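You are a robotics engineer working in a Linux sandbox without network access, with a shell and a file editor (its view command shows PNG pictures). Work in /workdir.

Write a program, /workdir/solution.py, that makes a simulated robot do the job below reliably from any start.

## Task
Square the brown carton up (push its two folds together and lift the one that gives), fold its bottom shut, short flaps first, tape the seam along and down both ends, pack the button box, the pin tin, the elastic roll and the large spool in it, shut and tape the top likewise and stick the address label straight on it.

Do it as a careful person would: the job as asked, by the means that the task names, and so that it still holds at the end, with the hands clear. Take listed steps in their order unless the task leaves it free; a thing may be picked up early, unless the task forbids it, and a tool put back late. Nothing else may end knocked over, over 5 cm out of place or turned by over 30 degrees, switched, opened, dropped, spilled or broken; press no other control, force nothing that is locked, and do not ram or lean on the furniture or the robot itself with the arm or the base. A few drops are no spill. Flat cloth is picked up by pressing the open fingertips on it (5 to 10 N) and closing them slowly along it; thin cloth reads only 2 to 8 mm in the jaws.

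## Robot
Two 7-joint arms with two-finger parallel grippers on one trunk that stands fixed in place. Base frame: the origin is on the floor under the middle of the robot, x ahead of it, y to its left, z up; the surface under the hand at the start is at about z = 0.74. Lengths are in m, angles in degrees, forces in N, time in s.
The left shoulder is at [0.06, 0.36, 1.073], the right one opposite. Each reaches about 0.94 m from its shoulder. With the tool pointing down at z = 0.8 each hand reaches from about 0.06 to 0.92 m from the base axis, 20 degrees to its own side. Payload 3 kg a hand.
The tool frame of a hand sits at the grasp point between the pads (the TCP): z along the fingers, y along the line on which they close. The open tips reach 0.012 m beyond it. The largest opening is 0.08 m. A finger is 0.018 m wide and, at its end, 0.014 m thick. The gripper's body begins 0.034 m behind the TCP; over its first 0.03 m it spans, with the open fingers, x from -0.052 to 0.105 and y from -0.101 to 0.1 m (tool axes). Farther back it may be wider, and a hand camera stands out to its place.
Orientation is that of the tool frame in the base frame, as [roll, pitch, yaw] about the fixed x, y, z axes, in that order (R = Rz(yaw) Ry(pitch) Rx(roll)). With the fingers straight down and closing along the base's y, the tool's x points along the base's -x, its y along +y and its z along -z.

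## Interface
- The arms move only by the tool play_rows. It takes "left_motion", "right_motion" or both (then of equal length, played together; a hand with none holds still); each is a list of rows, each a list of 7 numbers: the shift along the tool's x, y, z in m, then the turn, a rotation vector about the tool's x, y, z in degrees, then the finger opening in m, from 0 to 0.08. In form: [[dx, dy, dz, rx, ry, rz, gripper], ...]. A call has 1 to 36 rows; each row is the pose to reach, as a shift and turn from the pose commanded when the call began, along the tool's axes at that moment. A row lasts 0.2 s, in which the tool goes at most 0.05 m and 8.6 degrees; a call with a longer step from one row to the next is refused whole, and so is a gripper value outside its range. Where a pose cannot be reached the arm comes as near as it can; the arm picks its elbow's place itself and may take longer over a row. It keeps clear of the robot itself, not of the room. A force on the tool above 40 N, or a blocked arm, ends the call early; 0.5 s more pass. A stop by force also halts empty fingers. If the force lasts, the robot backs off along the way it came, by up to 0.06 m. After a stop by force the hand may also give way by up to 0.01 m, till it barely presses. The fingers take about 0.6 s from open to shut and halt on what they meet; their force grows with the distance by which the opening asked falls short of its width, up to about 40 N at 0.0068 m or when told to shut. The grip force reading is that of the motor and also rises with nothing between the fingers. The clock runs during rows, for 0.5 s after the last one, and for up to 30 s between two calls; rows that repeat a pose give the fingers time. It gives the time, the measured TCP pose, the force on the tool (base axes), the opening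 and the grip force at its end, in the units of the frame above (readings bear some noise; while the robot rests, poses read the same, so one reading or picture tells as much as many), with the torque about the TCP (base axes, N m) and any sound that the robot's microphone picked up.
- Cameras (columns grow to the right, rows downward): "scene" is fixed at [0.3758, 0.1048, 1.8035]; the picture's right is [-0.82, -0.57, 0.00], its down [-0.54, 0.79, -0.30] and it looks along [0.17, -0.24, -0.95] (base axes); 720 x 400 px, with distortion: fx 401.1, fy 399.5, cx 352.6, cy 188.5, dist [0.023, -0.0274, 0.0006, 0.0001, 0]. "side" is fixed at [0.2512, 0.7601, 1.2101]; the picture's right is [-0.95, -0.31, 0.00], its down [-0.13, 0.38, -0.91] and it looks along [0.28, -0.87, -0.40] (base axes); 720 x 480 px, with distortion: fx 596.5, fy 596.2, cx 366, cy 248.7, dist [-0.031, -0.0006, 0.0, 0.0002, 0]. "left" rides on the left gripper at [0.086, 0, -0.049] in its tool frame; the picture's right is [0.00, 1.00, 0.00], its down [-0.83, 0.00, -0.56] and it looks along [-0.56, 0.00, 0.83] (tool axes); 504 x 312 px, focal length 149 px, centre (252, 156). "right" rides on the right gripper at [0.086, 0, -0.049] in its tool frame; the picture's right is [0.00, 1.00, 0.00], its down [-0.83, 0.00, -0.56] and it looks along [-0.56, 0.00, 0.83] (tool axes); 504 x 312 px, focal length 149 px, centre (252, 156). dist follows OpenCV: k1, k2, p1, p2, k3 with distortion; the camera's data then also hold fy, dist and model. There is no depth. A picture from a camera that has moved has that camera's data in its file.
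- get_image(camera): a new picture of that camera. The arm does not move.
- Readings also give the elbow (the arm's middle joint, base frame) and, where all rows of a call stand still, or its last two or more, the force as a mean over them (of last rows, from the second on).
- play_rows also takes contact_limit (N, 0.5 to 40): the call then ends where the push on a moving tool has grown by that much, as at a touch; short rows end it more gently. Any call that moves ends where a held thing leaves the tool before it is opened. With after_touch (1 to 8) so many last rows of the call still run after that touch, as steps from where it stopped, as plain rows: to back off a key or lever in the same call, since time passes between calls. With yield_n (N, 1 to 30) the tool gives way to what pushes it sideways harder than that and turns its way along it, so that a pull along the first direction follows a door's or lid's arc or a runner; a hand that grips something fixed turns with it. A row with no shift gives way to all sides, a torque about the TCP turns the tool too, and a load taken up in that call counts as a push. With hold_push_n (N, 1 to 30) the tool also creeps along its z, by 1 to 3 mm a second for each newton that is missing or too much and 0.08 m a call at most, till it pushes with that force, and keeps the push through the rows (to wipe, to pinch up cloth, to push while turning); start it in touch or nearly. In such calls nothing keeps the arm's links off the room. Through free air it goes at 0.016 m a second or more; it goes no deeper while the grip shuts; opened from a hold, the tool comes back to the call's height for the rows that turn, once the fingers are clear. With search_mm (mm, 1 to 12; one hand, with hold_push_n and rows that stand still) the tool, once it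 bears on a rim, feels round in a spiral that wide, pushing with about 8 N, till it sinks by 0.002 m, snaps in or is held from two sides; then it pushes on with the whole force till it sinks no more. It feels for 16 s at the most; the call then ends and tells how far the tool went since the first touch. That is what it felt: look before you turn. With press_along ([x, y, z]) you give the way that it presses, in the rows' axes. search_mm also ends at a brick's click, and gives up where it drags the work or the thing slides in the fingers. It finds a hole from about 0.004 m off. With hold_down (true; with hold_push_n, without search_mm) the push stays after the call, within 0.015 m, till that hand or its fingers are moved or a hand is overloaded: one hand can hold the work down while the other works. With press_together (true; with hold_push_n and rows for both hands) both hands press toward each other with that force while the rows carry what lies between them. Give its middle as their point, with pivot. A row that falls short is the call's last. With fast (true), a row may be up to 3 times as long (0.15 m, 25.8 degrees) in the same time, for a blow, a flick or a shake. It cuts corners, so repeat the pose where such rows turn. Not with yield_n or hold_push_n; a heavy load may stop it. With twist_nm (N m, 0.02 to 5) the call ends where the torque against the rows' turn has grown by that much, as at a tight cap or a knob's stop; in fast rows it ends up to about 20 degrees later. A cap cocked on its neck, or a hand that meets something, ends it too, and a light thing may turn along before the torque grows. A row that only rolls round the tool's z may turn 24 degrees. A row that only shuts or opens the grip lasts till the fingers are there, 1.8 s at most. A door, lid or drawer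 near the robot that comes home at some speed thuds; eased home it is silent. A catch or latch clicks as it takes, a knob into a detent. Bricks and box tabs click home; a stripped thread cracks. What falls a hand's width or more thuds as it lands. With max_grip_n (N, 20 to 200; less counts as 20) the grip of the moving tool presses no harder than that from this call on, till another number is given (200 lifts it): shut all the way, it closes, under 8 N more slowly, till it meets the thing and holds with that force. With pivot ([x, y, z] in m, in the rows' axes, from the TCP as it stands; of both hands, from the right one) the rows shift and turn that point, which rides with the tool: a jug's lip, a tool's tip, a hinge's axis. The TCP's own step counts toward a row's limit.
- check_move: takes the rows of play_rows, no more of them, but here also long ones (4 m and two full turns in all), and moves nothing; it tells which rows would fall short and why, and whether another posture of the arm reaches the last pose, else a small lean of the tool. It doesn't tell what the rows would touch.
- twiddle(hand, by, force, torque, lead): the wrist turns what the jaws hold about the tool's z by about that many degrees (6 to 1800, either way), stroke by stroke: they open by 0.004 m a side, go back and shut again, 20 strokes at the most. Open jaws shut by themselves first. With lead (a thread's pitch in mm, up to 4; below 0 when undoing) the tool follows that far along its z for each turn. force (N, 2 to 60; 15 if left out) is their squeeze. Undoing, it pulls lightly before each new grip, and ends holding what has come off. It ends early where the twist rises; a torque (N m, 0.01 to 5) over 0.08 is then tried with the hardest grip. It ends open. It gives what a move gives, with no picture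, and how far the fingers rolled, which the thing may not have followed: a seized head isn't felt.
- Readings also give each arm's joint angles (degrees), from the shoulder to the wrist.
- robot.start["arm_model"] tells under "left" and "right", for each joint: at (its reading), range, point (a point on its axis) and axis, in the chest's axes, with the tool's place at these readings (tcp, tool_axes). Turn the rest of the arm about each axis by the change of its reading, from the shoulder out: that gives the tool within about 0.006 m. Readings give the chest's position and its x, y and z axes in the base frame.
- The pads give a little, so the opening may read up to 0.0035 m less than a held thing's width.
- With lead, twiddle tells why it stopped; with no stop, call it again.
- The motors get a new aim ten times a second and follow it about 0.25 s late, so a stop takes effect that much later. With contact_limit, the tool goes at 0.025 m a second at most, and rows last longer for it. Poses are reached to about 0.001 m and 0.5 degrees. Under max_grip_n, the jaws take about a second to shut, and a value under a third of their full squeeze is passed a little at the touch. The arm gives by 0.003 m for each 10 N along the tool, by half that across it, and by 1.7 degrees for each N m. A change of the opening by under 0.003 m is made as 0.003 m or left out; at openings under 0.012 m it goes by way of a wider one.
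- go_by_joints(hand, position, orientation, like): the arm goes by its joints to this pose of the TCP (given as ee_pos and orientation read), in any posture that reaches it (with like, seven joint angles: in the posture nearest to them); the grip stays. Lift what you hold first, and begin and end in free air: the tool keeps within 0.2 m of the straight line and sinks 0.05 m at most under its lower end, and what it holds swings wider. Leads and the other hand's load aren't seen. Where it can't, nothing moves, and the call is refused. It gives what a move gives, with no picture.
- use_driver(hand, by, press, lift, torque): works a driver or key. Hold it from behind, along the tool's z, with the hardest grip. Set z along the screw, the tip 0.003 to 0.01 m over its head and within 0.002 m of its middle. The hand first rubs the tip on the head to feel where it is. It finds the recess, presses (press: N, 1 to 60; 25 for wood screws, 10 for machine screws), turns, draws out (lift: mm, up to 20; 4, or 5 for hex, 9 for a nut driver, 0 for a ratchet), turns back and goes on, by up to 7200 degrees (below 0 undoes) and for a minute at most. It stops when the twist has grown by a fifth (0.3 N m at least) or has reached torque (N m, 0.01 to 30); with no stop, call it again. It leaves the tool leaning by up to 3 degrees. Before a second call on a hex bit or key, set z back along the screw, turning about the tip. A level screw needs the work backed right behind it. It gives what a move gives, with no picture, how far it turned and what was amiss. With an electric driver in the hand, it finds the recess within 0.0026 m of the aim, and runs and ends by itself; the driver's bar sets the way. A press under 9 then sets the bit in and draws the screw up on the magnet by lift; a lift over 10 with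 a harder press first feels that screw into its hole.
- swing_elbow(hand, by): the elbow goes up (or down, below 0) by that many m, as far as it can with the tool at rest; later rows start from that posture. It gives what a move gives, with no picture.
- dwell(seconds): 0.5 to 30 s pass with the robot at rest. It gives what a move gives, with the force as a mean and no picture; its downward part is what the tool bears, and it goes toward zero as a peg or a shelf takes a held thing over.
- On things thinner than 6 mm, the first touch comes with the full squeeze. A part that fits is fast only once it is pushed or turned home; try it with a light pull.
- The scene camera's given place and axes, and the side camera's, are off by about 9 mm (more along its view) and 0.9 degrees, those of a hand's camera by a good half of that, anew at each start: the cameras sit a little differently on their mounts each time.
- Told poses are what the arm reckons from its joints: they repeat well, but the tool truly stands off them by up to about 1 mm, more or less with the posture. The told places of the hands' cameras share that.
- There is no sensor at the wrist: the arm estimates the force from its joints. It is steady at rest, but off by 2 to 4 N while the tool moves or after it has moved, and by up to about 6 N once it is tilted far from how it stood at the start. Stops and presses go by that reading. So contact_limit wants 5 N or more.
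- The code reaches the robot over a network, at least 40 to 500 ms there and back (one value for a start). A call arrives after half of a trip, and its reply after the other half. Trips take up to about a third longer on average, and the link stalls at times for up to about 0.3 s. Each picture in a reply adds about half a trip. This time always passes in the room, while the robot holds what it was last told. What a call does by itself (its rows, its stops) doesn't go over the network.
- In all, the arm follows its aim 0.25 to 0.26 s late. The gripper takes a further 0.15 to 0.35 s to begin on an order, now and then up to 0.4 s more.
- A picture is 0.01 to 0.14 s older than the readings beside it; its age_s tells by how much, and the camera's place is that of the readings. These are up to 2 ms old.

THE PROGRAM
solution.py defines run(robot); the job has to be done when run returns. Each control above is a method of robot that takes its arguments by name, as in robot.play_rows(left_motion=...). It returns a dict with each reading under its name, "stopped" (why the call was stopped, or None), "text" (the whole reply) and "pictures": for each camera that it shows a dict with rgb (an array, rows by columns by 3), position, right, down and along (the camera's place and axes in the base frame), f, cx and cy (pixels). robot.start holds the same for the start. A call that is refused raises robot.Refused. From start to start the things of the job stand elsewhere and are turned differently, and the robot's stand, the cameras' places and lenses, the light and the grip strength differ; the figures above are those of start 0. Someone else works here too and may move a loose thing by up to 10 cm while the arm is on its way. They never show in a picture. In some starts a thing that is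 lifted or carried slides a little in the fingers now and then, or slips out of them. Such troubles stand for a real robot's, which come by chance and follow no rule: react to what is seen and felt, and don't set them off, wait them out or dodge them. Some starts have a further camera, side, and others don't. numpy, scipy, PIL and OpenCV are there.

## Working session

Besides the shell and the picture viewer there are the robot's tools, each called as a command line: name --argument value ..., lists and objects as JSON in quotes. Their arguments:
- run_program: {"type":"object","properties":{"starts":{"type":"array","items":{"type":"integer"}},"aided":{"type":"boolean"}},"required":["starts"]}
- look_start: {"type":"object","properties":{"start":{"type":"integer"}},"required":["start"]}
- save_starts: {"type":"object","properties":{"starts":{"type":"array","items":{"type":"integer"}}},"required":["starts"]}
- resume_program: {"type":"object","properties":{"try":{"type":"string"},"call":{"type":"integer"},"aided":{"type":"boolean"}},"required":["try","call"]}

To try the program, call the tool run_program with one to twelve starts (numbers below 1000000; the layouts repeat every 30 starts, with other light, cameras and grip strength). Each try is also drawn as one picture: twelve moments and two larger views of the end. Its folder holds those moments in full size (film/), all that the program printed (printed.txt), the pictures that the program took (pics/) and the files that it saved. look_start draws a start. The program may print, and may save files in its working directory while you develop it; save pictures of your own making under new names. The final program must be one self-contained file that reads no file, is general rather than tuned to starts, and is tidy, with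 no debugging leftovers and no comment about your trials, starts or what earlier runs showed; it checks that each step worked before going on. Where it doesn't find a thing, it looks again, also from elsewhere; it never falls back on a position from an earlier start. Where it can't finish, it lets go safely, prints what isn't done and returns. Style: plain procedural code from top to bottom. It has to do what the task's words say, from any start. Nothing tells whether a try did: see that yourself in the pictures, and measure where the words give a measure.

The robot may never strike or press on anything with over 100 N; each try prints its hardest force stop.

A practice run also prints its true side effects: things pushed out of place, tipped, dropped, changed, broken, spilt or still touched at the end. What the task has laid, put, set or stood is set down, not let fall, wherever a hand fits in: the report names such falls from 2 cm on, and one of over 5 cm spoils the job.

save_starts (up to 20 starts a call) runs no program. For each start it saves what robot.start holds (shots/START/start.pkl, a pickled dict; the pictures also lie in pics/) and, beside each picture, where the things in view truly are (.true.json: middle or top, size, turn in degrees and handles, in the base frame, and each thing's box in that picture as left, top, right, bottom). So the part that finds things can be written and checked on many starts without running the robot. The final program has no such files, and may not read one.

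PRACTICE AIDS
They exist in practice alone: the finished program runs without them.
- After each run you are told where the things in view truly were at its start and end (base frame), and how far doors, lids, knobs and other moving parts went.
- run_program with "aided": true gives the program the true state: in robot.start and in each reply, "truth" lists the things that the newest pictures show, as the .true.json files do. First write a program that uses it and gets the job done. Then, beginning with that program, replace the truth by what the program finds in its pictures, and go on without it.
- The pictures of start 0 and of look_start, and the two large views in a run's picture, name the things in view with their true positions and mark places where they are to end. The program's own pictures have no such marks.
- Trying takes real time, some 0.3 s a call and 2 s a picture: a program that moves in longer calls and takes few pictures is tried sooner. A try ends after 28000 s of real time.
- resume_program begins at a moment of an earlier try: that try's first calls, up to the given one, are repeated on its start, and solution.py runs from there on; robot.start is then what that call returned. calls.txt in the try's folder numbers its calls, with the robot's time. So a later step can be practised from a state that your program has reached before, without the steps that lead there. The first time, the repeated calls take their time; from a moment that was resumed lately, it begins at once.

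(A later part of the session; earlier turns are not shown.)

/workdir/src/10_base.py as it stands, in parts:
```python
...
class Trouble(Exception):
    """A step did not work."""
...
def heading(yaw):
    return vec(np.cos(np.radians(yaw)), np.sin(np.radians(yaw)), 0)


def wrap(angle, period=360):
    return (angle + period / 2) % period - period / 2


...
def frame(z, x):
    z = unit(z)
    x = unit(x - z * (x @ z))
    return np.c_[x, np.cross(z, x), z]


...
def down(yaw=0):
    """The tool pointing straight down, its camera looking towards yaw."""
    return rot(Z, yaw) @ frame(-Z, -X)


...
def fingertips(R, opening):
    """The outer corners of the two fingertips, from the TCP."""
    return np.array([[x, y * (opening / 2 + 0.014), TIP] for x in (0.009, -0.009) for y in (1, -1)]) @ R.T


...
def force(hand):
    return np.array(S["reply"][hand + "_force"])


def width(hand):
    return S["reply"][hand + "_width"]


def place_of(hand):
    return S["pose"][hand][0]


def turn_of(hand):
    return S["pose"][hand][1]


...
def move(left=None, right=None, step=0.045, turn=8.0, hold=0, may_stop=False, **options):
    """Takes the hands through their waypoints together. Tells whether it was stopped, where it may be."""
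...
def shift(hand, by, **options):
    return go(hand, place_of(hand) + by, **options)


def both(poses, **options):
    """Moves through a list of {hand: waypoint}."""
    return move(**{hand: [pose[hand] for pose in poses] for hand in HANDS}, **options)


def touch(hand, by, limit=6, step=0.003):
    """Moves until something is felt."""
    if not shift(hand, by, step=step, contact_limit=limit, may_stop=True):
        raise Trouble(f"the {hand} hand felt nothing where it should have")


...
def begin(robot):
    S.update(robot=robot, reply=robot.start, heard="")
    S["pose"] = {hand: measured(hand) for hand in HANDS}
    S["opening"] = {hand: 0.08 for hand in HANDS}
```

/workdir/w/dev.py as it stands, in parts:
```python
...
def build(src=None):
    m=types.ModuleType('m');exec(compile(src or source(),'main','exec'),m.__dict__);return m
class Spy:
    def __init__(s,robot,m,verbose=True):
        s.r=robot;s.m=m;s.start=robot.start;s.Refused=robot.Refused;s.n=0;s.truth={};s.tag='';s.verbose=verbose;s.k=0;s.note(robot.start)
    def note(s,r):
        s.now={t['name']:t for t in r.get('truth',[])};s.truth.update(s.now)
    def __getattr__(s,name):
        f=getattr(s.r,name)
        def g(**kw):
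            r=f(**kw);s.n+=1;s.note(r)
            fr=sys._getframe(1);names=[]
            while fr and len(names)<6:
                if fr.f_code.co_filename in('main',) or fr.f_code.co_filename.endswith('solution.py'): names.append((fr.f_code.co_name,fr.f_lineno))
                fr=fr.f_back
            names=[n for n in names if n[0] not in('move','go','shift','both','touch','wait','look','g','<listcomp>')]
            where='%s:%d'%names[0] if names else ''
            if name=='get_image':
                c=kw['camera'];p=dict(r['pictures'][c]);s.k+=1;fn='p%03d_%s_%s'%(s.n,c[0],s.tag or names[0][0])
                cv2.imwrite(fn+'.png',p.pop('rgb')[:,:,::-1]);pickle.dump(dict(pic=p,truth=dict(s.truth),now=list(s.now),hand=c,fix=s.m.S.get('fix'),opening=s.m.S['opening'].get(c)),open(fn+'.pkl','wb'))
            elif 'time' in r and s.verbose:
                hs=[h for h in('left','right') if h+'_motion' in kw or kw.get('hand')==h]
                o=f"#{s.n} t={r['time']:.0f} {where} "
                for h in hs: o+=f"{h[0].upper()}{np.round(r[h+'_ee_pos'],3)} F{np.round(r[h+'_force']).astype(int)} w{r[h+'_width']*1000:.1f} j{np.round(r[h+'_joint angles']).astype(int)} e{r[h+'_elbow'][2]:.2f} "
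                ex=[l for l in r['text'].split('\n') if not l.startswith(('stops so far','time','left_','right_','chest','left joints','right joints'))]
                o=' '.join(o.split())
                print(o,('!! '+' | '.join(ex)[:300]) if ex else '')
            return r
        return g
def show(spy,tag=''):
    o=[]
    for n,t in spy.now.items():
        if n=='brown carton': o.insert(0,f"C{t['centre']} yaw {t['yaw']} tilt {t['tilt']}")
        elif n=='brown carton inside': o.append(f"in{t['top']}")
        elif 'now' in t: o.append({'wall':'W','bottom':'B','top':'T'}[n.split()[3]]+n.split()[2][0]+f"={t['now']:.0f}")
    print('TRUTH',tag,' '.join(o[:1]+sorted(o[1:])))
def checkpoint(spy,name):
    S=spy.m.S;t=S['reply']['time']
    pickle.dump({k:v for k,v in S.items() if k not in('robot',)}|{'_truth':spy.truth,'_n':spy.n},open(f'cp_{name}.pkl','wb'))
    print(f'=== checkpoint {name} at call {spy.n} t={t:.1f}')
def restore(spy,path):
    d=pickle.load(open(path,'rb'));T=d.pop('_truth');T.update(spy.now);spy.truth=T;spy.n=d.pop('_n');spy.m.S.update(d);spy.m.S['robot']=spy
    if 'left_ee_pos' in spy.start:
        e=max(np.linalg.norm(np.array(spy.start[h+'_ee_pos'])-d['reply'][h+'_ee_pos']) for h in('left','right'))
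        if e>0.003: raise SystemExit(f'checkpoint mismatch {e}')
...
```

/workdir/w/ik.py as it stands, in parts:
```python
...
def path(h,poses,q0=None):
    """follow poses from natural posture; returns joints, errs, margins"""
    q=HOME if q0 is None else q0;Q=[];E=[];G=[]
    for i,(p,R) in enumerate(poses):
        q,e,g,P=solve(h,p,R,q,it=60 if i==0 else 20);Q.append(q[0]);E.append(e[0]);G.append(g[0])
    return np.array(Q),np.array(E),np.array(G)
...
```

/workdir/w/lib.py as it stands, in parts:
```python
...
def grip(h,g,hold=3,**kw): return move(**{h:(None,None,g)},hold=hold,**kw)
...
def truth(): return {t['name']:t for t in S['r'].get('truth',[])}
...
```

```bash
cd /workdir; cat > src/50_carton.py <<'E'
# ---------------------------------------------------------------- the carton's shape

def rest_pose(hand):
    return vec(0.45, S["spot"][1] + SIDE[hand] * 0.26, 1.08), down(0), 0.08


def plan_places():
    """Chooses where the carton lies, is turned over and is taped, between the gun and the things on the left."""
    edge, right, left = S["edge"], S["right_limit"], S["left_limit"]

    def between(low, high):
        return float(np.clip(-0.2, low, high)) if low <= high else (low + high) / 2

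    S["flat_spot"] = vec(edge + 0.105, between(right + 0.19, left - 0.215), TABLE)
    S["spot"] = vec(max(edge + 0.115, 0.46), between(right + 0.15, left - 0.24), TABLE)
    S["tape_spot"] = vec(0.58 + 0.45 * (edge - 0.395), between(right + 0.13, left - 0.19), TABLE)
    S["tape_yaw"] = 3 - 100 * (edge - 0.395)


def drag_flat(middle, yaw):
    """Slides the flat carton to its place, square to the robot, under the open right fingertips."""
    goal = S["flat_spot"]
    turn = np.clip(-yaw, -85, 85)
    start_yaw = np.clip(0, -40 - min(turn, 0), 120 - max(turn, 0))
    start_yaw += wrap(yaw - start_yaw, 90)
    go("right", at(middle, 0.80), down(start_yaw), 0.08)
    go("right", at(middle, 0.775), step=0.02)
    touch("right", -0.022 * Z)
    low = place_of("right")[2] - 0.004
    go("right", at(middle, low), step=0.002, hold=1)
    move(right=[(at(middle + (goal - middle) * min(1, 1.6 * s), low), down(start_yaw + turn * s))
                for s in np.linspace(0, 1, 9)[1:]], step=0.015, turn=4, hold=1)
    shift("right", 0.03 * Z, step=0.01)


def square_up(middle):
    """Pushes the two folds together, lifts the right one and bends the tube over so that it stays square."""
    x, fold = middle[0], middle[1] + 0.171
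    room = float(np.clip(fold - (S["left_limit"] - 0.155), 0, 0.12))

    def stop(y, lean, z=0.0):
        R = rot(X, -lean) @ down(-90)
        tip = vec(x, y, TABLE + z + 0.0015 + 0.018 * max(0, np.sin(np.radians(lean))))
        return tip - R @ vec(-0.009, 0, TIP), R, 0.0

    def lifter(y, a):
        s, c = np.sin(np.radians(a)), np.cos(np.radians(a))
        beside = vec(x, y - 0.206 - 0.14 * c - 0.0035 * s + np.interp(a, (0, 17, 30, 45), (0.009, 0.016, 0.002, 0)),
                     TABLE + 0.14 * s + np.interp(a, (0, 10, 45, 70), (0.0135, 0.008, 0.003, 0.005)))
        on_top = vec(x, y - 0.204 - 0.136 * c - 0.002 * s, TABLE + 0.014 + 0.136 * s - 0.002 * c)
        return beside + (on_top - beside) * np.interp(a, (68, 78), (0, 1)), down(-90), 0.0

    def both_at(a):
        share = np.interp(a, (30, 54), (0, 1))
        y = fold - room * share
        return {"left": stop(y, np.interp(a, (30, 45, 60), (-8, 0, 27))), "right": lifter(y, a)}

    clear = lifter(fold, 0)[0] - 0.028 * Y
    move(left=[stop(fold + 0.04, -8, 0.2), stop(fold + 0.012, -8, 0.03)],
         right=[(clear + 0.2 * Z, down(-90), 0.0), (clear + 0.03 * Z, None)])
    move(left=stop(fold + 0.012, -8), right=(clear, None), step=0.01)
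    both([both_at(0)], step=0.004, hold=2)
    both([both_at(a) for a in np.arange(1.5, 18, 1.5)], hold=1)
    both([both_at(a) for a in np.arange(18, 79, 2)], step=0.012, turn=4, hold=1)
    fold -= room
    move(left=[stop(fold + 0.02, 27, 0.02), stop(fold + 0.05, 27, 0.12), stop(fold + 0.16, 0, 0.3)], step=0.03)
    move(right=[lifter(fold, a) for a in range(81, 133, 3)], hold=12, may_stop=True)
    move(right=[(lifter(fold, a)[0] + 0.005 * Z, down(-90)) for a in range(126, 85, -4)]
         + [(lifter(fold, 88)[0] + 0.05 * Z, None)])
    return vec(x, fold - 0.11, TABLE)


def wall_hold(middle, yaw, reach, roll, offset):
    """Both hands' fingertips on two opposite walls, which face left and right of the heading yaw."""
    across = heading(yaw + 90)
    up = rot(across, roll) @ Z
    poses = {}
    for hand in HANDS:
        outward = SIDE[hand] * across
        R = frame(-outward * np.cos(np.radians(14)) - up * np.sin(np.radians(14)), up)
        poses[hand] = (middle + offset + outward * reach - R @ vec(0.009, 0, TIP), R, 0.03)
    return poses


def tip_over(middle, yaw, half_width, grip, roll, heights, goal, goal_yaw):
    """Lifts the carton between both hands and turns it a quarter forwards.

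    grip is where the fingertips lie, ahead of and above the walls' middle; heights are those of
    that middle over the table before, during and after the turn.
    """
    def pose(p, height, heading_now, angle, gap):
        offset = rot(Z, heading_now) @ rot(Y, angle) @ vec(grip[0], 0, grip[1])
        return wall_hold(at(p, TABLE + height), heading_now, half_width + gap, roll + angle, offset)

    before, during, after = heights
    squeeze = -0.005
    above = pose(middle, before + 0.17, yaw, 0, 0.05)
    both([{hand: (above[hand][0], rot(X, -SIDE[hand] * 50) @ down(0), 0.03) for hand in HANDS}]
         * (turn_of("left")[2, 2] < -0.8) + [above, pose(middle, before + 0.03, yaw, 0, 0.025)])
    both([pose(middle, before, yaw, 0, 0.012)], step=0.02)
    both([pose(middle, before, yaw, 0, squeeze)], step=0.004, hold=1)
    both([pose(middle, before + 0.01, yaw, 0, squeeze)], step=0.005)
    both([pose(middle, during, yaw, 0, squeeze)]
         + [pose(middle + (goal - middle) * s, during, yaw + (goal_yaw - yaw) * s, 90 * s, squeeze)
            for s in np.linspace(0, 1, 16)[1:]]
         + [pose(goal, after + 0.008, goal_yaw, 90, squeeze)], step=0.02)
    both([pose(goal, after - 0.001, goal_yaw, 90, squeeze)], step=0.003, hold=1)
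    both([pose(goal, after - 0.001, goal_yaw, 90, 0.012)], step=0.004)
    both([pose(goal, after + 0.02, goal_yaw, 90, 0.025), pose(goal, after + 0.14, goal_yaw, 90, 0.05)])


def on_flap(hinge, outward, angle, radius, R, gap=0.0):
    """The closed fingertip on the outer face of a flap that is turned in by angle."""
    s, c = np.sin(np.radians(angle)), np.cos(np.radians(angle))
    along, normal = Z * c - outward * s, outward * c + Z * s
    corners = fingertips(R, 0.0)
    return (hinge + along * (radius - corners.mean(0) @ along)
            + normal * (CARD / 2 + gap - (corners @ normal).min()), R, 0.0)


def fold_pair(middle, yaw, half_width, hinge_height, radius, roll, angle, seconds):
    """Folds in the two flaps left and right of the heading yaw together, so that the carton stays put."""
    def pose(a, gap=0.0, rise=0.0):
        poses = {}
        for hand in HANDS:
            outward = SIDE[hand] * heading(yaw + 90)
            R = rot(Z, yaw) @ rot(X, -SIDE[hand] * (55 if roll else 48)) @ down(-SIDE[hand] * roll)
            poses[hand] = on_flap(at(middle, hinge_height + rise) + outward * half_width, outward, a, radius, R, gap)
        return poses

    both([pose(0, 0.04, 0.09), pose(0, 0.02)])
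    both([pose(a) for a in np.linspace(0, angle, 16)], step=0.007, hold=int(seconds * 5))
    both([pose(a) for a in np.linspace(angle, 40, 7)] + [pose(30, 0.02, 0.03), pose(0, 0.04, 0.09)], step=0.02)


def crease_short_flaps(middle, yaw, hinge_height):
    """Bends each short flap far in, between the right fingers astride its wall, so that it stays down."""
    across, R = heading(yaw + 90), down(yaw)
    for side in (1, -1):
        wall = middle + side * HALF_LONG * across - 0.036 * heading(yaw)
        astride, low = wall - side * 0.011 * across, hinge_height - 0.014
        go("right", at(astride, hinge_height + 0.065), R, 0.042)
        go("right", at(astride, low + 0.016), step=0.012)
        go("right", at(astride, low), step=0.005, hold=1)
        go("right", at(wall - side * 0.013 * across, low), opening=0.03, hold=3)
        go("right", at(wall - side * 0.009 * across, low), opening=0.022, hold=20)
        go("right", at(astride, low), opening=0.042, hold=3)
        go("right", at(astride, hinge_height + 0.065), step=0.02)


def swing_round(middle, yaw, tips, goal, goal_yaw):
    """Turns and slides the standing carton by a long flap; yaw is the heading of its length."""
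    def pose(s, rise):
        now = yaw + (goal_yaw - yaw) * s
        return at(middle + (goal - middle) * s + HALF_SHORT * heading(now + 90), tips - 0.014 + rise), down(now)

    go("right", *pose(0, 0.06), 0.05)
    go("right", *pose(0, 0), step=0.02)
    go("right", opening=0.0, hold=4)
    if not 0.001 < width("right") < 0.008:
        raise Trouble("the long flap is not between the fingers")
    move(right=[pose(s, 0.001) for s in np.linspace(0, 1, 16)] + [pose(1, 0)], step=0.012, hold=2)
    go("right", opening=0.04, hold=3)
    go("right", *pose(1, 0.06))
E
cat > w/aid.py <<'E'
import numpy as np
def layout(m,spy):
    T=spy.truth;S=m.S
    S['edge']=0.395+round((T['grey cardigan']['centre'][0]-0.745)/0.05)*0.05
    g=T['red tape gun'];a=m.heading(g['yaw']);b=m.heading(g['yaw']+90)
    S['right_limit']=(np.array(g['centre'])+0.035*a+0.008*b)[1]+0.055
    ys=[]
    for n in('notions board','label feeder'):
        t=T[n];ys+=[(np.array(t['centre'])+i*t['size'][0]/2*m.heading(t['yaw'])+j*t['size'][1]/2*m.heading(t['yaw']+90))[1] for i in(1,-1) for j in(1,-1)]
    S['left_limit']=min(ys)
def flat(m,spy):
    t=spy.truth['brown carton'];return np.array(t['centre'])+0.07*m.heading(t['yaw']),t['yaw']+90
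def box(m,spy):
    """middle of the walls, yaw of the length"""
    t=spy.truth['brown carton'];i=spy.truth['brown carton inside'];c=np.array(t['centre']);d=np.array(i['top'])-c
    return c,d,t['yaw'],t['tilt']
def tube(m,spy):
    t=spy.truth['brown carton'];return np.array(t['centre']),m.wrap(t['yaw']+90,180)
def standing(m,spy,near):
    t=spy.truth['brown carton'];return np.array(spy.truth['brown carton inside']['top']),near+m.wrap(t['yaw']-near,180)
E
python3 - <<'E'
import re
s=open('/workdir/w/dev.py').read()
s=s.replace("print(o,('!! '+' | '.join(ex)[:300]) if ex else '')","log(o,('!! '+' | '.join(ex)[:300]) if ex else '',tline(s))")
s=s.replace("class Spy:","def log(*a):\n    with open('log.txt','a') as f: print(*a,file=f)\nclass Spy:")
s=s.replace("def show(spy,tag=''):","def show(spy,tag=''): print(tag,tline(spy))\ndef tline(spy):")
s=s.replace("print('TRUTH',tag,' '.join(o[:1]+sorted(o[1:])))","return ' '.join(o[:1]+sorted(o[1:])).replace(', ',',')")
s=s.replace("        elif n=='brown carton inside': o.append(f\"in{t['top']}\")\n","").replace("f\"C{t['centre']} yaw {t['yaw']} tilt {t['tilt']}\"","f\"C{t['centre']} {t['yaw']:.0f}/{t['tilt']}\"").replace("elif 'now' in t: o.append","elif 'now' in t and abs(t['now'])>1.5: o.append")
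open('/workdir/w/dev.py','w').write(s)
E
cat > solution.py <<'E'
import sys;sys.path.insert(0,'/workdir/w')
import dev,aid
m=dev.build();globals().update({k:v for k,v in m.__dict__.items() if k[:2]!='__'})
def run(robot):
    spy=dev.Spy(robot,m);begin(spy)
    def shot(tag,*hs):
        spy.tag=tag
        for h in hs: spy.get_image(camera=h)
    move(left=(vec(0.48,0.18,1.10),down(0)),right=(vec(0.48,-0.35,1.10),down(0)))
    shot('wide','left','right')
    go('right',vec(0.5,-0.5,1.0));shot('gun','right')
    aid.layout(m,spy);plan_places();print({k:S[k] for k in('edge','left_limit','right_limit','flat_spot','spot','tape_spot','tape_yaw')})
    S['flat_spot'][1]-=0.03;S['left_limit']-=0.1
    drag_flat(*aid.flat(m,spy));dev.show(spy);dev.checkpoint(spy,'dragged')
    c=square_up(aid.flat(m,spy)[0]);print(c);dev.show(spy);dev.checkpoint(spy,'squared')
    go('right',at(c,1.05)-0.1*X,down(0),0.08);shot('tube','right')
    c,yaw=aid.tube(m,spy)
    tip_over(c,yaw,0.1037,(-0.02,0.042),-25,(0.0735,0.155,0.1205),S['spot'],0);dev.show(spy);dev.checkpoint(spy,'flip1')
    c,yaw=aid.standing(m,spy,90);print(c,yaw)
    fold_pair(c,yaw-90,HALF_LONG,0.908,0.045,0,105,0.5);dev.show(spy)
    move(left=rest_pose('left'),right=(at(c,1.1)-0.1*X,down(0),0.08));shot('short','right')
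    c,yaw=aid.standing(m,spy,90);print(c,yaw)
    crease_short_flaps(c,yaw-90,0.908);dev.show(spy);dev.checkpoint(spy,'creased')
    c,yaw=aid.standing(m,spy,90)
    swing_round(c,yaw,0.982,S['tape_spot'],S['tape_yaw']);dev.show(spy)
    c,yaw=aid.standing(m,spy,0);print(c,yaw)
    go('right',at(c,1.12)-0.1*X,down(0),0.08);shot('swung','right')
    fold_pair(c,yaw,HALF_SHORT,0.912,0.055,90,98,4);dev.show(spy);dev.checkpoint(spy,'folded')
E
```

```text
(no output)
```

run_program --starts '[0]' --aided true

```text
start 0: the program crashed; ended at 29 s after 16 calls; force stops 1, the hardest at 40 N; side effects: np carton right is still touched; np carton left is still touched; picture: runs/050_start0/film.png
truly, at the start (base frame, m): brown carton middle [0.58, -0.15, 0.742], turned -90.0 degrees; button box middle [0.453, 0.183, 0.76], turned -11.0 degrees; brown carton inside top [0.535, -0.15, 0.813], turned -90.0 degrees; pin tin middle [0.554, 0.158, 0.758], turned -19.0 degrees; elastic roll middle [0.474, 0.268, 0.76], turned -14.0 degrees; large spool middle [0.575, 0.244, 0.776], turned -14.0 degrees; address label middle [0.719, 0.07, 0.815], turned -90.0 degrees; notions board middle [0.514, 0.213, 0.744], turned -14.0 degrees; grey cardigan middle [0.745, 0.309, 0.768], its own corners (two of the hem, then the upper outer ends) [[0.753, 0.383, 0.743], [0.815, 0.23, 0.743], [0.744, 0.255, 0.745], [0.688, 0.311, 0.742]], the middle of its top edge [0.802, 0.337, 0.742], 16% lying open; brown carton back top flap middle [0.666, -0.29, 0.751], turned to 0.0 degrees (shut 90.0, open 0.0); brown carton back wall middle [0.58, -0.29, 0.751], turned to 178.0 degrees (shut 90.0, open 0.0); brown carton back bottom flap middle [0.494, -0.29,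 0.751], turned to 0.0 degrees (shut 90.0, open 0.0); label feeder middle [0.745, 0.07, 0.777], turned -90.0 degrees; brown carton front top flap middle [0.666, -0.15, 0.742], turned to 0.0 degrees (shut 90.0, open 0.0); brown carton left top flap middle [0.662, -0.12, 0.748], turned to 0.0 degrees (shut 90.0, open 0.0); brown carton left wall middle [0.58, -0.12, 0.748], turned to 2.0 degrees (shut 90.0, open 0.0)
truly, at the end (base frame, m): brown carton middle [0.507, -0.227, 0.772], turned -90.0 degrees; button box middle [0.453, 0.183, 0.76], turned -11.0 degrees; brown carton inside top [0.463, -0.206, 0.84], turned -90.0 degrees; pin tin middle [0.554, 0.158, 0.758], turned -19.0 degrees; elastic roll middle [0.474, 0.268, 0.76], turned -14.0 degrees; large spool middle [0.575, 0.244, 0.776], turned -14.0 degrees; address label middle [0.719, 0.07, 0.815], turned -90.0 degrees; brown carton left wall middle [0.508, -0.197, 0.769], turned to 2.1 degrees (shut 90.0, open 0.0); brown carton back wall middle [0.506, -0.358, 0.822], turned to 177.9 degrees (shut 90.0, open 0.0); brown carton left top flap middle [0.59, -0.197, 0.769], turned to 0.0 degrees (shut 90.0, open 0.0); brown carton left bottom flap middle [0.425, -0.196, 0.769], turned to 0.0 degrees (shut 90.0, open 0.0); brown carton front top flap middle [0.594, -0.228, 0.772], turned to 0.0 degrees (shut 90.0, open 0.0); brown carton back bottom flap middle [0.42, -0.357, 0.822], turned to 0.0 degrees (shut 90.0, open 0.0); brown carton front bottom flap middle [0.421, -0.227, 0.772], turned to 0.1 degrees (shut 90.0, open 0.0); brown carton back top flap middle [0.593, -0.359, 0.822], turned to 0.0 degrees (shut 90.0, open 0.0); red tape gun middle [0.61, -0.52, 0.769], turned 10.0 degrees
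truly, parts that move: brown carton back top flap turns from 90 (shut) to 0 (open) degrees: 0 at the start, 0 to 0 on the way, 0 at the end; brown carton back wall turns from 90 (shut) to 0 (open) degrees: 178 at the start, 177.9 to 178 on the way, 177.9 at the end; brown carton back bottom flap turns from 90 (shut) to 0 (open) degrees: 0 at the start, 0 to 0 on the way, 0 at the end; brown carton front top flap turns from 90 (shut) to 0 (open) degrees: 0 at the start, 0 to 0 on the way, 0 at the end; brown carton left top flap turns from 90 (shut) to 0 (open) degrees: 0 at the start, 0 to 0 on the way, 0 at the end; brown carton left wall turns from 90 (shut) to 0 (open) degrees: 2 at the start, 2 to 2.2 on the way, 2.1 at the end; brown carton front bottom flap turns from 90 (shut) to 0 (open) degrees: 0 at the start, 0 to 0.1 on the way, 0.1 at the end; brown carton left bottom flap turns from 90 (shut) to 0 (open) degrees: 0 at the start, 0 to 0 on the way, 0 at the end
{'edge': 0.395, 'left_limit': np.float64(0.010000000000000009), 'right_limit': np.float64(-0.45104385175755973), 'flat_spot': array([ 0.5  , -0.205,  0.74 ]), 'spot': array([ 0.51, -0.23,  0.74]), 'tape_spot': array([ 0.58, -0.2 ,  0.74]), 'tape_yaw': 3.0}
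 C[0.504,-0.164,0.742] -90/0 Wb=178 Wl=2
=== checkpoint dragged at call 11 t=14.9
Traceback (most recent call last):
  File "solution.py", line 15, in run
    c=square_up(aid.flat(m,spy)[0]);print(c);dev.show(spy);dev.checkpoint(spy,'squared')
  File "main", line 255, in square_up
  File "main", line 173, in both
  File "main", line 156, in move
m.Trouble: stopped in row 17 (left hand): the force on the tool passed its limit at 40 N (the readings are from after the stop); the commanded pose is now the measured one
```

```bash
cd /workdir; cat runs/050_start0/log.txt | cut -c1-290
```

```text
#1 t=2 run:9 L[0.48 0.18 1.1 ] F[-1 1 1] w79.9 j[ 13 -17 10 133 3 64 21] e1.40 R[ 0.48 -0.35 1.099] F[ 1 1 -1] w79.9 j[ 2 -24 -1 139 0 65 2] e1.40  C[0.58,-0.15,0.742] -90/0 Wb=178 Wl=2
#4 t=4 run:11 R[ 0.5 -0.5 1. ] F[1 1 1] w79.9 j[ -5 -10 -13 140 -3 49 -16] e1.40  C[0.58,-0.15,0.742] -90/0 Wb=178
#6 t=6 drag_flat:217 R[ 0.579 -0.22 0.8 ] F[ 1 -1 0] w79.9 j[ 14 26 1 129 -1 25 16] e1.32  C[0.58,-0.15,0.742] -90/0 Wb=178 Wl=2
#7 t=7 drag_flat:218 R[ 0.58 -0.22 0.775] F[ 1 -1 0] w79.9 j[ 14 30 1 128 -1 22 16] e1.31  C[0.58,-0.15,0.742] -90/0 Wb=178 Wl=2
#8 t=9 drag_flat:219 R[ 0.58 -0.22 0.764] F[0 0 1] w79.9 j[ 14 31 0 128 -1 21 16] e1.30 !! stopped in row 6 (right hand): the force on the tool changed by as much as was asked; the commanded pose now lies on the row's line, as far along as the tool got C[0.58,-0.15,0.742] -90/0 Wb=178 Wl=2
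#9 t=10 drag_flat:221 R[ 0.58 -0.22 0.764] F[-3 0 10] w79.9 j[ 15 32 0 127 -1 21 16] e1.30  C[0.58,-0.15,0.742] -90/0 Wb=178 Wl=2
#10 t=14 drag_flat:222 R[ 0.502 -0.235 0.764] F[4 1 7] w79.9 j[ 16 24 0 143 -1 13 17] e1.33  C[0.505,-0.164,0.742] -90/0 Wb=178 Wl=2
#11 t=15 drag_flat:224 R[ 0.5 -0.235 0.79 ] F[-1 1 1] w79.9 j[ 15 20 1 144 -1 16 16] e1.34  C[0.504,-0.164,0.742] -90/0 Wb=178 Wl=2
#12 t=19 square_up:250 L[ 0.504 -0.044 0.786] F[1 0 2] w0.0 j[ 30 38 14 110 -23 41 -31] e1.27 R[ 0.504 -0.428 0.784] F[ 1 -1 2] w0.0 j[ 4 20 -10 145 14 15 71] e1.34  C[0.504,-0.164,0.742] -90/0 Wb=178 Wl=2
#13 t=20 square_up:252 L[ 0.505 -0.044 0.755] F[0 1 2] w0.0 j[ 30 42 13 108 -24 39 -30] e1.26 R[ 0.504 -0.428 0.754] F[ 0 -1 -1] w0.0 j[ 1 26 -7 144 16 11 69] e1.32  C[0.504,-0.164,0.742] -90/0 Wb=178 Wl=2
#14 t=22 square_up:253 L[ 0.506 -0.05 0.754] F[ 0 15 5] w0.0 j[ 31 42 13 107 -24 40 -29] e1.25 R[ 0.504 -0.406 0.754] F[ 0 -16 0] w0.0 j[ 5 26 -7 144 17 11 72] e1.32  C[0.505,-0.157,0.742] -90/0 Wb=178 Wl=2
#15 t=25 square_up:254 L[ 0.507 -0.045 0.754] F[-1 26 8] w0.0 j[ 31 42 13 107 -24 40 -29] e1.25 R[ 0.503 -0.399 0.788] F[ -1 -29 3] w0.0 j[ 9 19 -11 146 14 15 76] e1.34  C[0.506,-0.152,0.754] -90/7 Wb=178 Wl=2
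#16 t=29 square_up:255 L[ 0.511 -0.122 0.753] F[-1 3 2] w6.5 j[ 30 48 17 99 -20 34 -31] e1.22 R[ 0.505 -0.464 0.851] F[ 2 -4 1] w0.0 j[ 6 10 -18 146 8 24 72] e1.37 !! stopped in row 17 (left hand): the force on the tool passed its limit at 40 N (the readings are from after the stop); the c
```

```bash
cd /workdir; for r in 009 011 012; do echo == $r; tail -n +4 runs/${r}_start0/solution.py; done; for r in 010 011 012; do echo == $r; cat runs/${r}_start0/printed.txt | sed 's/j=.*//; s/ B[a-z]=[-0-9]*//g; s/ T[a-z]=[-0-9]*//g' | tr -s ' ' | cut -c1-130 | tail -32; done
```

```text
== 009
    pic('scene','s_'+tag);show(tag)
def run(robot):
    init(robot)
    rel('right',0.003*Y,v=0.001,hold=2);print(S['r']['left_force'],S['r']['right_mean force'])
    p0=S['cmd']['right'][0]
    def arc(a): return p0+V(0,0.14*(1-np.cos(np.radians(a))),0.14*np.sin(np.radians(a)))
    l=0
    for a in (4,10,20,35,50,65,45,25):
        move(right=[(arc(b),None) for b in np.linspace(l,a,6)[1:]],hold=2);print(S['r']['left_force'],S['r']['right_mean force'])
        look('a%d'%a);l=a
    dwell(5);look('b25w')
== 011
    init(robot)
    for k in range(8):
        r=rel('right',0.003*Z if k<3 else V(0,0.001,0.006),v=0.002,hold=2);print(S['r']['left_force']);show()
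        if r['stopped']:break
    pic('scene','s');show()
== 012
    init(robot)
    for h in('left','right'): S['g'][h]=0.0
    S['cmd']['right']=(V(0.58,-0.374,0.793),S['cmd']['right'][1])
    def arc(a,pre=0): return V(0.58,-0.246-0.009-0.14*np.cos(np.radians(a))-0.0035*np.sin(np.radians(a))+pre,0.749+0.14*np.sin(np.radians(a))-0.004*a/30)
    def sweep(a,b,p0=0,p1=0):
        move(right=[(arc(a+(b-a)*s,p0+(p1-p0)*s),None) for s in np.linspace(0,1,int(abs(b-a)/3)+2)[1:]],hold=2);print(S['r']['left_force'],S['r']['left_ee_pos']);show(b)
    sweep(17,30,0.016,0.002)
    sweep(30,45,0.002,0)
    sweep(45,20,0,0)
    dwell(3);show()
    sweep(20,45,0,0)
    pic('scene','s');show()
== 010
 !! stopped in row 7 (right hand): the force on the tool changed by as much as was asked; the commanded pose now lies on the row's
t=9.5 L p=[ 0.5801 -0.0296 0.7521] err=0.5mm/0.1 F=[-0.6 0.9 1.1] w=0.0 
t=10.3 R p=[ 0.5801 -0.4103 0.7522] err=0.5mm/0.0 F=[ 0.5 -0.1 0.3] w=0.0 
t=11.5 L p=[ 0.58 -0.0396 0.7531] err=0.5mm/0.1 F=[-0.3 1.6 0.4] w=0.0 
t=14.2 R p=[ 0.5798 -0.3954 0.7526] err=10.1mm/0.0 F=[ 1. -2.1 -0.1] w=0.0 
 !! stopped in row 11 (right hand): the force on the tool changed by as much as was asked; the commanded pose now lies on the row'
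TRUTH C [0.58, -0.146, 0.742] yaw -90.0 tilt 0 Wb=178 Wl=2
t=15.8 R p=[ 0.5798 -0.3946 0.7528] err=1.2mm/0.0 F=[ 1. -4.5 0. ] w=0.0 
[-0.4, 2.7, 0.9]
TRUTH C [0.58, -0.146, 0.742] yaw -90.0 tilt 0 Wb=178 Wl=2
t=17.3 R p=[ 0.5802 -0.3934 0.7528] err=2.0mm/0.1 F=[ 0.8 -6.6 -0.4] w=0.0 
[-0.5, 5.3, 1.7]
TRUTH C [0.58, -0.145, 0.742] yaw -90.0 tilt 0 Wb=178 Wl=2
t=18.7 R p=[ 0.5801 -0.3926 0.753 ] err=3.2mm/0.1 F=[ 0.3 -8.5 0. ] w=0.0 
[-0.5, 6.7, 2.2]
TRUTH C [0.58, -0.144, 0.742] yaw -90.0 tilt 0 Wb=178 Wl=2
t=20.1 R p=[ 0.5798 -0.3915 0.7528] err=4.1mm/0.3 F=[ 0.6 -12. 0.7] w=0.0 
[-0.7, 9.1, 3.0]
TRUTH C [0.581, -0.143, 0.742] yaw -90.0 tilt 0 Wb=178 Wl=2
t=21.5 R p=[ 0.5794 -0.3904 0.7531] err=5.0mm/0.4 F=[ 0.1 -13.3 0.7] w=0.0 
[-0.7, 11.1, 3.5]
TRUTH C [0.581, -0.142, 0.742] yaw -90.0 tilt 0 Wb=178 Wl=2
t=23.0 R p=[ 0.5799 -0.3899 0.753 ] err=6.5mm/0.4 F=[ -0.1 -15.1 0.7] w=0.0 
[-0.6, 12.6, 4.2]
TRUTH C [0.581, -0.141, 0.742] yaw -90.0 tilt 0 Wb=178 Wl=2
t=24.4 R p=[ 0.5801 -0.3884 0.7531] err=7.0mm/0.5 F=[ -0.4 -16.5 -0.5] w=0.0 
[-1.0, 15.1, 4.7]
TRUTH C [0.581, -0.14, 0.742] yaw -90.0 tilt 0 Wb=178 Wl=2
t=25.8 R p=[ 0.5798 -0.3875 0.7531] err=8.1mm/0.6 F=[ -0.8 -18.2 -0.6] w=0.0 
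[-1.2, 16.5, 5.2]
TRUTH C [0.581, -0.139, 0.742] yaw -90.0 tilt 0 Wb=178 Wl=2
TRUTH C [0.581, -0.139, 0.742] yaw -90.0 tilt 0 Wb=178 Wl=2
== 011
t=27.4 R p=[ 0.5795 -0.387 0.7555] err=1.0mm/0.0 F=[ 0.4 -20.6 -0.6] w=0.0 
[-1.4, 17.4, 5.4]
TRUTH C [0.581, -0.139, 0.742] yaw -90.0 tilt 0 Wb=178 Wl=2
t=28.8 R p=[ 0.5801 -0.3872 0.7584] err=0.9mm/0.1 F=[ 0.2 -17.9 0.1] w=0.0 
[-0.5, 17.1, 4.2]
TRUTH C [0.581, -0.139, 0.743] yaw -90.0 tilt 1 Wb=178 Wl=2
t=30.3 R p=[ 0.5796 -0.3871 0.7612] err=1.1mm/0.1 F=[ 0.7 -15.8 -1.1] w=0.0 
[-0.3, 17.1, 4.1]
TRUTH C [0.581, -0.139, 0.744] yaw -90.0 tilt 1 Wb=178 Wl=2
t=32.1 R p=[ 0.5799 -0.3863 0.7682] err=0.4mm/0.1 F=[ 2.2 -17.3 -0.3] w=0.0 
[-0.3, 17.9, 4.0]
TRUTH C [0.581, -0.138, 0.745] yaw -90.0 tilt 2 Wb=178 Wl=2
t=33.9 R p=[ 0.5801 -0.3851 0.7741] err=0.6mm/0.2 F=[ -0.3 -20.4 1.4] w=0.0 
[-0.4, 18.6, 4.1]
TRUTH C [0.581, -0.138, 0.742] yaw -90.0 tilt 0 Wb=172 Wl=8
t=35.7 R p=[ 0.58 -0.3842 0.7807] err=0.8mm/0.2 F=[ 0.9 -18.3 3.3] w=0.0 
[-0.5, 18.8, 4.2]
TRUTH C [0.581, -0.138, 0.742] yaw -90.0 tilt 0 Wb=169 Wl=11
t=37.6 R p=[ 0.5802 -0.3829 0.7866] err=1.0mm/0.2 F=[ -1. -19.9 2.3] w=0.0 
[-0.4, 19.3, 4.4]
TRUTH C [0.581, -0.138, 0.742] yaw -90.0 tilt 0 Wb=167 Wl=13
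t=39.4 R p=[ 0.5795 -0.3817 0.7931] err=1.5mm/0.1 F=[ 0.4 -18.4 3.5] w=0.0 
[-0.5, 18.4, 4.1]
TRUTH C [0.581, -0.138, 0.742] yaw -90.0 tilt 0 Wb=164 Wl=16
TRUTH C [0.581, -0.138, 0.742] yaw -90.0 tilt 0 Wb=164 Wl=16
== 012
t=16.4 R p=[ 0.5801 -0.3976 0.7745] err=45.9mm/0.0 F=[-1.7 -0.9 -0.5] w=0.0 
[-0.4, 0.6, 0.9] [0.5806, -0.0377, 0.7533]
TRUTH 30 C [0.58, -0.147, 0.742] yaw -90.0 tilt 0 Wb=178 Wl=2
t=18.9 R p=[ 0.5797 -0.3561 0.8423] err=0.6mm/0.0 F=[-0.6 -0.8 0.5] w=0.0 
[-0.3, 0.4, 0.6] [0.5806, -0.0377, 0.7533]
TRUTH 45 C [0.58, -0.147, 0.742] yaw -90.0 tilt 0 Wb=178 Wl=2
t=21.7 R p=[ 0.58 -0.3877 0.7939] err=0.3mm/0.0 F=[-0.5 1.5 1.2] w=0.0 
[-0.4, 0.5, 0.7] [0.5807, -0.0377, 0.7533]
TRUTH 20 C [0.58, -0.147, 0.742] yaw -90.0 tilt 0 Wb=178 Wl=2
TRUTH C [0.58, -0.147, 0.742] yaw -90.0 tilt 0 Wb=178 Wl=2
t=28.1 R p=[ 0.5795 -0.3563 0.8424] err=0.7mm/0.0 F=[ 0.3 -0.4 -0.3] w=0.0 
[-0.4, 0.5, 0.8] [0.5806, -0.0377, 0.7533]
TRUTH 45 C [0.58, -0.147, 0.742] yaw -90.0 tilt 0 Wb=178 Wl=2
TRUTH C [0.58, -0.147, 0.742] yaw -90.0 tilt 0 Wb=178 Wl=2
```

```bash
cd /workdir; cat > w/head.py <<'E'
import sys;sys.path.insert(0,'/workdir/w')
import dev,aid
m=dev.build();globals().update({k:v for k,v in m.__dict__.items() if k[:2]!='__'})
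def setup(robot,cp=None):
    global spy
    spy=dev.Spy(robot,m)
    if cp: dev.restore(spy,'/workdir/runs/'+cp)
    else: begin(spy)
    return spy
def shot(tag,*hs):
    spy.tag=tag
    o=[spy.get_image(camera=h)['pictures'][h] for h in hs];spy.tag='';return o
def W(): 
    w=[t['now'] for n,t in spy.now.items() if n.endswith('wall') and 'now' in t];return min(min(x,180-x) for x in w) if w else None
E
cat > solution.py <<'E'
import sys;sys.path.insert(0,'/workdir/w')
from head import *
def run(robot):
    spy=setup(robot,'050_start0/cp_dragged.pkl')
    c=aid.flat(m,spy)[0];x=c[0];fold=c[1]+0.171
    def fin(y,lean,z,side):
        R=rot(X,-lean*side)@down(-90)
        tip=vec(x,y,TABLE+z+0.018*max(0,np.sin(np.radians(lean))))
        return tip-R@vec(-0.009*side,0,TIP),R,0.0
    first=True
    for ll,lr,z in((0,0,0.0015),(5,0,0.0005),(0,-8,0.0015),(5,-8,0.0005),(-8,-8,0.0015),(0,0,0.0005),(5,5,0.0005)):
        def P(gap,dz=0,up=0): return dict(left=fin(fold+gap,ll,z+up,1),right=fin(fold-0.344-gap,lr,z+dz+up,-1))
        if first: both([P(0.03,0,0.2),P(0.012,0,0.03)]);first=False
        both([P(0.012)],step=0.01)
        o=f'{ll} {lr} {z}: '
        both([P(-0.006)],step=0.004,hold=1);o+=f"[{force('right')[1]:.0f} {W()}] "
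        for gap,dz in((-0.007,0.012),(-0.009,0.012),(-0.011,0.012),(-0.013,0.012),(-0.0145,0.012)):
            both([P(gap,dz)],step=0.004,hold=1);o+=f"[{force('right')[1]:.0f} {W()} t{spy.truth['brown carton']['tilt']}] "
            if W()>3.5: break
        print(o)
        both([P(gap,0),P(0.012)],step=0.004)
        if W()>2.4:
            print('rest',W())
            q=P(0.012);move(right=[(q['right'][0]+0.05*Z,None),(vec(x,fold-0.14,0.80),down(-90)),(vec(x,fold-0.14,0.775),None)]);go('right',vec(x,fold-0.14,0.757),step=0.003,hold=3)
            move(right=[(vec(x,fold-0.14,0.80),None),(q['right'][0]+0.05*Z,None)]);print('flattened',W())
E
```

```text
(no output)
```

resume_program --try "050_start0" --call 11 --aided true

```text
start 0: the program ran to its end; ended at 92 s after 52 calls; force stops 0; side effects: none; picture: runs/051_start0/film.png
truly, at the start (base frame, m): brown carton middle [0.58, -0.15, 0.742], turned -90.0 degrees; button box middle [0.453, 0.183, 0.76], turned -11.0 degrees; brown carton inside top [0.535, -0.15, 0.813], turned -90.0 degrees; pin tin middle [0.554, 0.158, 0.758], turned -19.0 degrees; elastic roll middle [0.474, 0.268, 0.76], turned -14.0 degrees; large spool middle [0.575, 0.244, 0.776], turned -14.0 degrees; address label middle [0.719, 0.07, 0.815], turned -90.0 degrees; notions board middle [0.514, 0.213, 0.744], turned -14.0 degrees; grey cardigan middle [0.745, 0.309, 0.768], its own corners (two of the hem, then the upper outer ends) [[0.753, 0.383, 0.743], [0.815, 0.23, 0.743], [0.744, 0.255, 0.745], [0.688, 0.311, 0.742]], the middle of its top edge [0.802, 0.337, 0.742], 16% lying open; brown carton back top flap middle [0.666, -0.29, 0.751], turned to 0.0 degrees (shut 90.0, open 0.0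); brown carton back wall middle [0.58, -0.29, 0.751], turned to 178.0 degrees (shut 90.0, open 0.0); brown carton back bottom flap middle [0.494, -0.29, 0.751], turned to 0.0 degrees (shut 90.0, open 0.0); label feeder middle [0.745, 0.07, 0.777], turned -90.0 degrees; brown carton front top flap middle [0.666, -0.15, 0.742], turned to 0.0 degrees (shut 90.0, open 0.0); brown carton left top flap middle [0.662, -0.12, 0.748], turned to 0.0 degrees (shut 90.0, open 0.0); brown carton left wall middle [0.58, -0.12, 0.748], turned to 2.0 degrees (shut 90.0, open 0.0)
truly, at the end (base frame, m): brown carton middle [0.503, -0.165, 0.742], turned -90.0 degrees; button box middle [0.453, 0.183, 0.76], turned -11.0 degrees; brown carton inside top [0.458, -0.165, 0.813], turned -90.0 degrees; pin tin middle [0.554, 0.158, 0.758], turned -19.0 degrees; elastic roll middle [0.474, 0.268, 0.76], turned -14.0 degrees; large spool middle [0.575, 0.244, 0.776], turned -14.0 degrees; address label middle [0.719, 0.07, 0.815], turned -90.0 degrees; brown carton left wall middle [0.503, -0.135, 0.748], turned to 2.0 degrees (shut 90.0, open 0.0); brown carton left top flap middle [0.585, -0.134, 0.748], turned to 0.0 degrees (shut 90.0, open 0.0); brown carton back wall middle [0.504, -0.305, 0.751], turned to 178.0 degrees (shut 90.0, open 0.0); brown carton left bottom flap middle [0.42, -0.135, 0.748], turned to 0.0 degrees (shut 90.0, open 0.0); brown carton front top flap middle [0.589, -0.164, 0.742], turned to 0.0 degrees (shut 90.0, open 0.0); brown carton back bottom flap middle [0.417, -0.305, 0.751], turned to 0.0 degrees (shut 90.0, open 0.0); brown carton back top flap middle [0.59, -0.304, 0.751], turned to 0.0 degrees (shut 90.0, open 0.0); brown carton front bottom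 flap middle [0.417, -0.165, 0.742], turned to 0.1 degrees (shut 90.0, open 0.0); red tape gun middle [0.61, -0.52, 0.769], turned 10.0 degrees
truly, parts that move: brown carton back top flap turns from 90 (shut) to 0 (open) degrees: 0 at the start, 0 to 0 on the way, 0 at the end; brown carton back wall turns from 90 (shut) to 0 (open) degrees: 178 at the start, 173.2 to 178 on the way, 178 at the end; brown carton back bottom flap turns from 90 (shut) to 0 (open) degrees: 0 at the start, 0 to 0 on the way, 0 at the end; brown carton front top flap turns from 90 (shut) to 0 (open) degrees: 0 at the start, 0 to 0 on the way, 0 at the end; brown carton left top flap turns from 90 (shut) to 0 (open) degrees: 0 at the start, 0 to 0 on the way, 0 at the end; brown carton left wall turns from 90 (shut) to 0 (open) degrees: 2 at the start, 2 to 6.8 on the way, 2 at the end; brown carton front bottom flap turns from 90 (shut) to 0 (open) degrees: 0 at the start, 0 to 0.1 on the way, 0.1 at the end; brown carton left bottom flap turns from 90 (shut) to 0 (open) degrees: 0 at the start, 0 to 0 on the way, 0 at the end
0 0 0.0015: [-10 2.0] [-13 2.0999999999999943 t0] [-19 2.0999999999999943 t1] [-22 3.5 t0] [-27 3.5999999999999943 t0] 
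5 0 0.0005: [-8 2.0] [-14 2.0 t2] [-17 2.0999999999999943 t1] [-21 2.0999999999999943 t1] [-25 5.3 t0] 
0 -8 0.0015: [-13 2.0] [-13 2.0 t2] [-20 2.0 t2] [-23 6.599999999999994 t0] 
5 -8 0.0005: [-12 2.0] [-12 2.0 t2] [-18 2.0 t2] [-23 2.0 t2] [-28 6.8 t0] 
-8 -8 0.0015: [-13 2.0] [-12 2.0 t2] [-18 2.0 t2] [-23 2.0 t2] [-27 2.0 t2] [-31 2.0 t2] 
0 0 0.0005: [-10 2.0] [-12 2.0 t0] [-17 2.0 t0] [-22 2.0 t0] [-26 3.0 t0] [-30 3.1999999999999886 t0] 
5 5 0.0005: [-9 2.0] [-9 2.0 t2] [-15 2.0 t2] [-20 2.0 t2] [-25 2.0 t2] [-29 2.0 t2]
```

```bash
cd /workdir; python3 - <<'E'
s=open('src/50_carton.py').read()
a=s.index('    def stop(y, lean');b=s.index('    fold -= room')
s=s[:a]+'''    def stop(y, lean, z=0.0):
        R = rot(X, -lean) @ down(-90)
        tip = vec(x, y, TABLE + z + 0.0012 + 0.018 * np.sin(np.radians(lean)))
        return tip - R @ vec(-0.009, 0, TIP), R, 0.0

    def lifter(y, a, more=0.0):
        s, c = np.sin(np.radians(a)), np.cos(np.radians(a))
        squeeze = np.interp(a, (0, 5, 10, 17, 30, 45), (0.007, 0.02 + more, 0.021 + more, 0.016, 0.002, 0))
        beside = vec(x, y - 0.197 - 0.14 * c - 0.0035 * s + squeeze,
                     TABLE + 0.14 * s + np.interp(a, (0, 10, 45, 70), (0.0015, -0.002, -0.009, -0.007)))
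        on_top = vec(x, y - 0.195 - 0.136 * c - 0.002 * s, TABLE + 0.002 + 0.136 * s - 0.002 * c)
        R = rot(X, -np.interp(a, (10, 30), (8, 0))) @ down(-90)
        return beside + (on_top - beside) * np.interp(a, (68, 78), (0, 1)) - R @ vec(0.009, 0, TIP), R, 0.0

    def both_at(a, more=0.0):
        y = fold - room * np.interp(a, (30, 54), (0, 1))
        return {"left": stop(y, np.interp(a, (45, 60), (0, 27))), "right": lifter(y, a, more)}

    clear, R, _ = lifter(fold - 0.026, 0)
    move(left=[stop(fold + 0.04, 0, 0.2), stop(fold + 0.012, 0, 0.03)],
         right=[(clear + 0.2 * Z, R, 0.0), (clear + 0.03 * Z, R)])
    for more in (0.0, 0.003, 0.005, None):
        move(left=stop(fold + 0.012, 0), right=(clear, R), step=0.008)
        if more is None:
            raise Trouble("the carton's folds do not give")
        both([both_at(0)], step=0.004, hold=1)
        both([both_at(a, more) for a in np.arange(1, 31, 1.5)], hold=2)
        if force("left")[1] - force("right")[1] < 32:
            break
        both([both_at(a) for a in (25, 20, 15, 10, 5, 0)])
    both([both_at(a) for a in np.arange(32, 79, 2)], step=0.012, turn=4, hold=1)
'''+s[b:]
open('src/50_carton.py','w').write(s)
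E
cat > solution.py <<'E'
import sys;sys.path.insert(0,'/workdir/w')
from head import *
def run(robot):
    spy=setup(robot,'050_start0/cp_dragged.pkl')
    c=square_up(aid.flat(m,spy)[0]);print(c);dev.show(spy);dev.checkpoint(spy,'squared')
    go('right',at(c,1.05)-0.1*X,down(0),0.08);shot('tube','right')
    c,yaw=aid.tube(m,spy)
    tip_over(c,yaw,0.1037,(-0.02,0.042),-25,(0.0735,0.155,0.1205),S['spot'],0);dev.show(spy);dev.checkpoint(spy,'flip1')
    c,yaw=aid.standing(m,spy,90);print(c,yaw)
    fold_pair(c,yaw-90,HALF_LONG,0.908,0.045,0,105,0.5);dev.show(spy)
    move(left=rest_pose('left'),right=(at(c,1.1)-0.1*X,down(0),0.08));shot('short','right')
    c,yaw=aid.standing(m,spy,90);print(c,yaw)
    crease_short_flaps(c,yaw-90,0.908);dev.show(spy);dev.checkpoint(spy,'creased')
    c,yaw=aid.standing(m,spy,90)
    swing_round(c,yaw,0.982,S['tape_spot'],S['tape_yaw']);dev.show(spy)
    c,yaw=aid.standing(m,spy,0);print(c,yaw)
    go('right',at(c,1.12)-0.1*X,down(0),0.08);shot('swung','right')
    fold_pair(c,yaw,HALF_SHORT,0.912,0.055,90,98,4);dev.show(spy);dev.checkpoint(spy,'folded')
E
```

```text
(no output)
```

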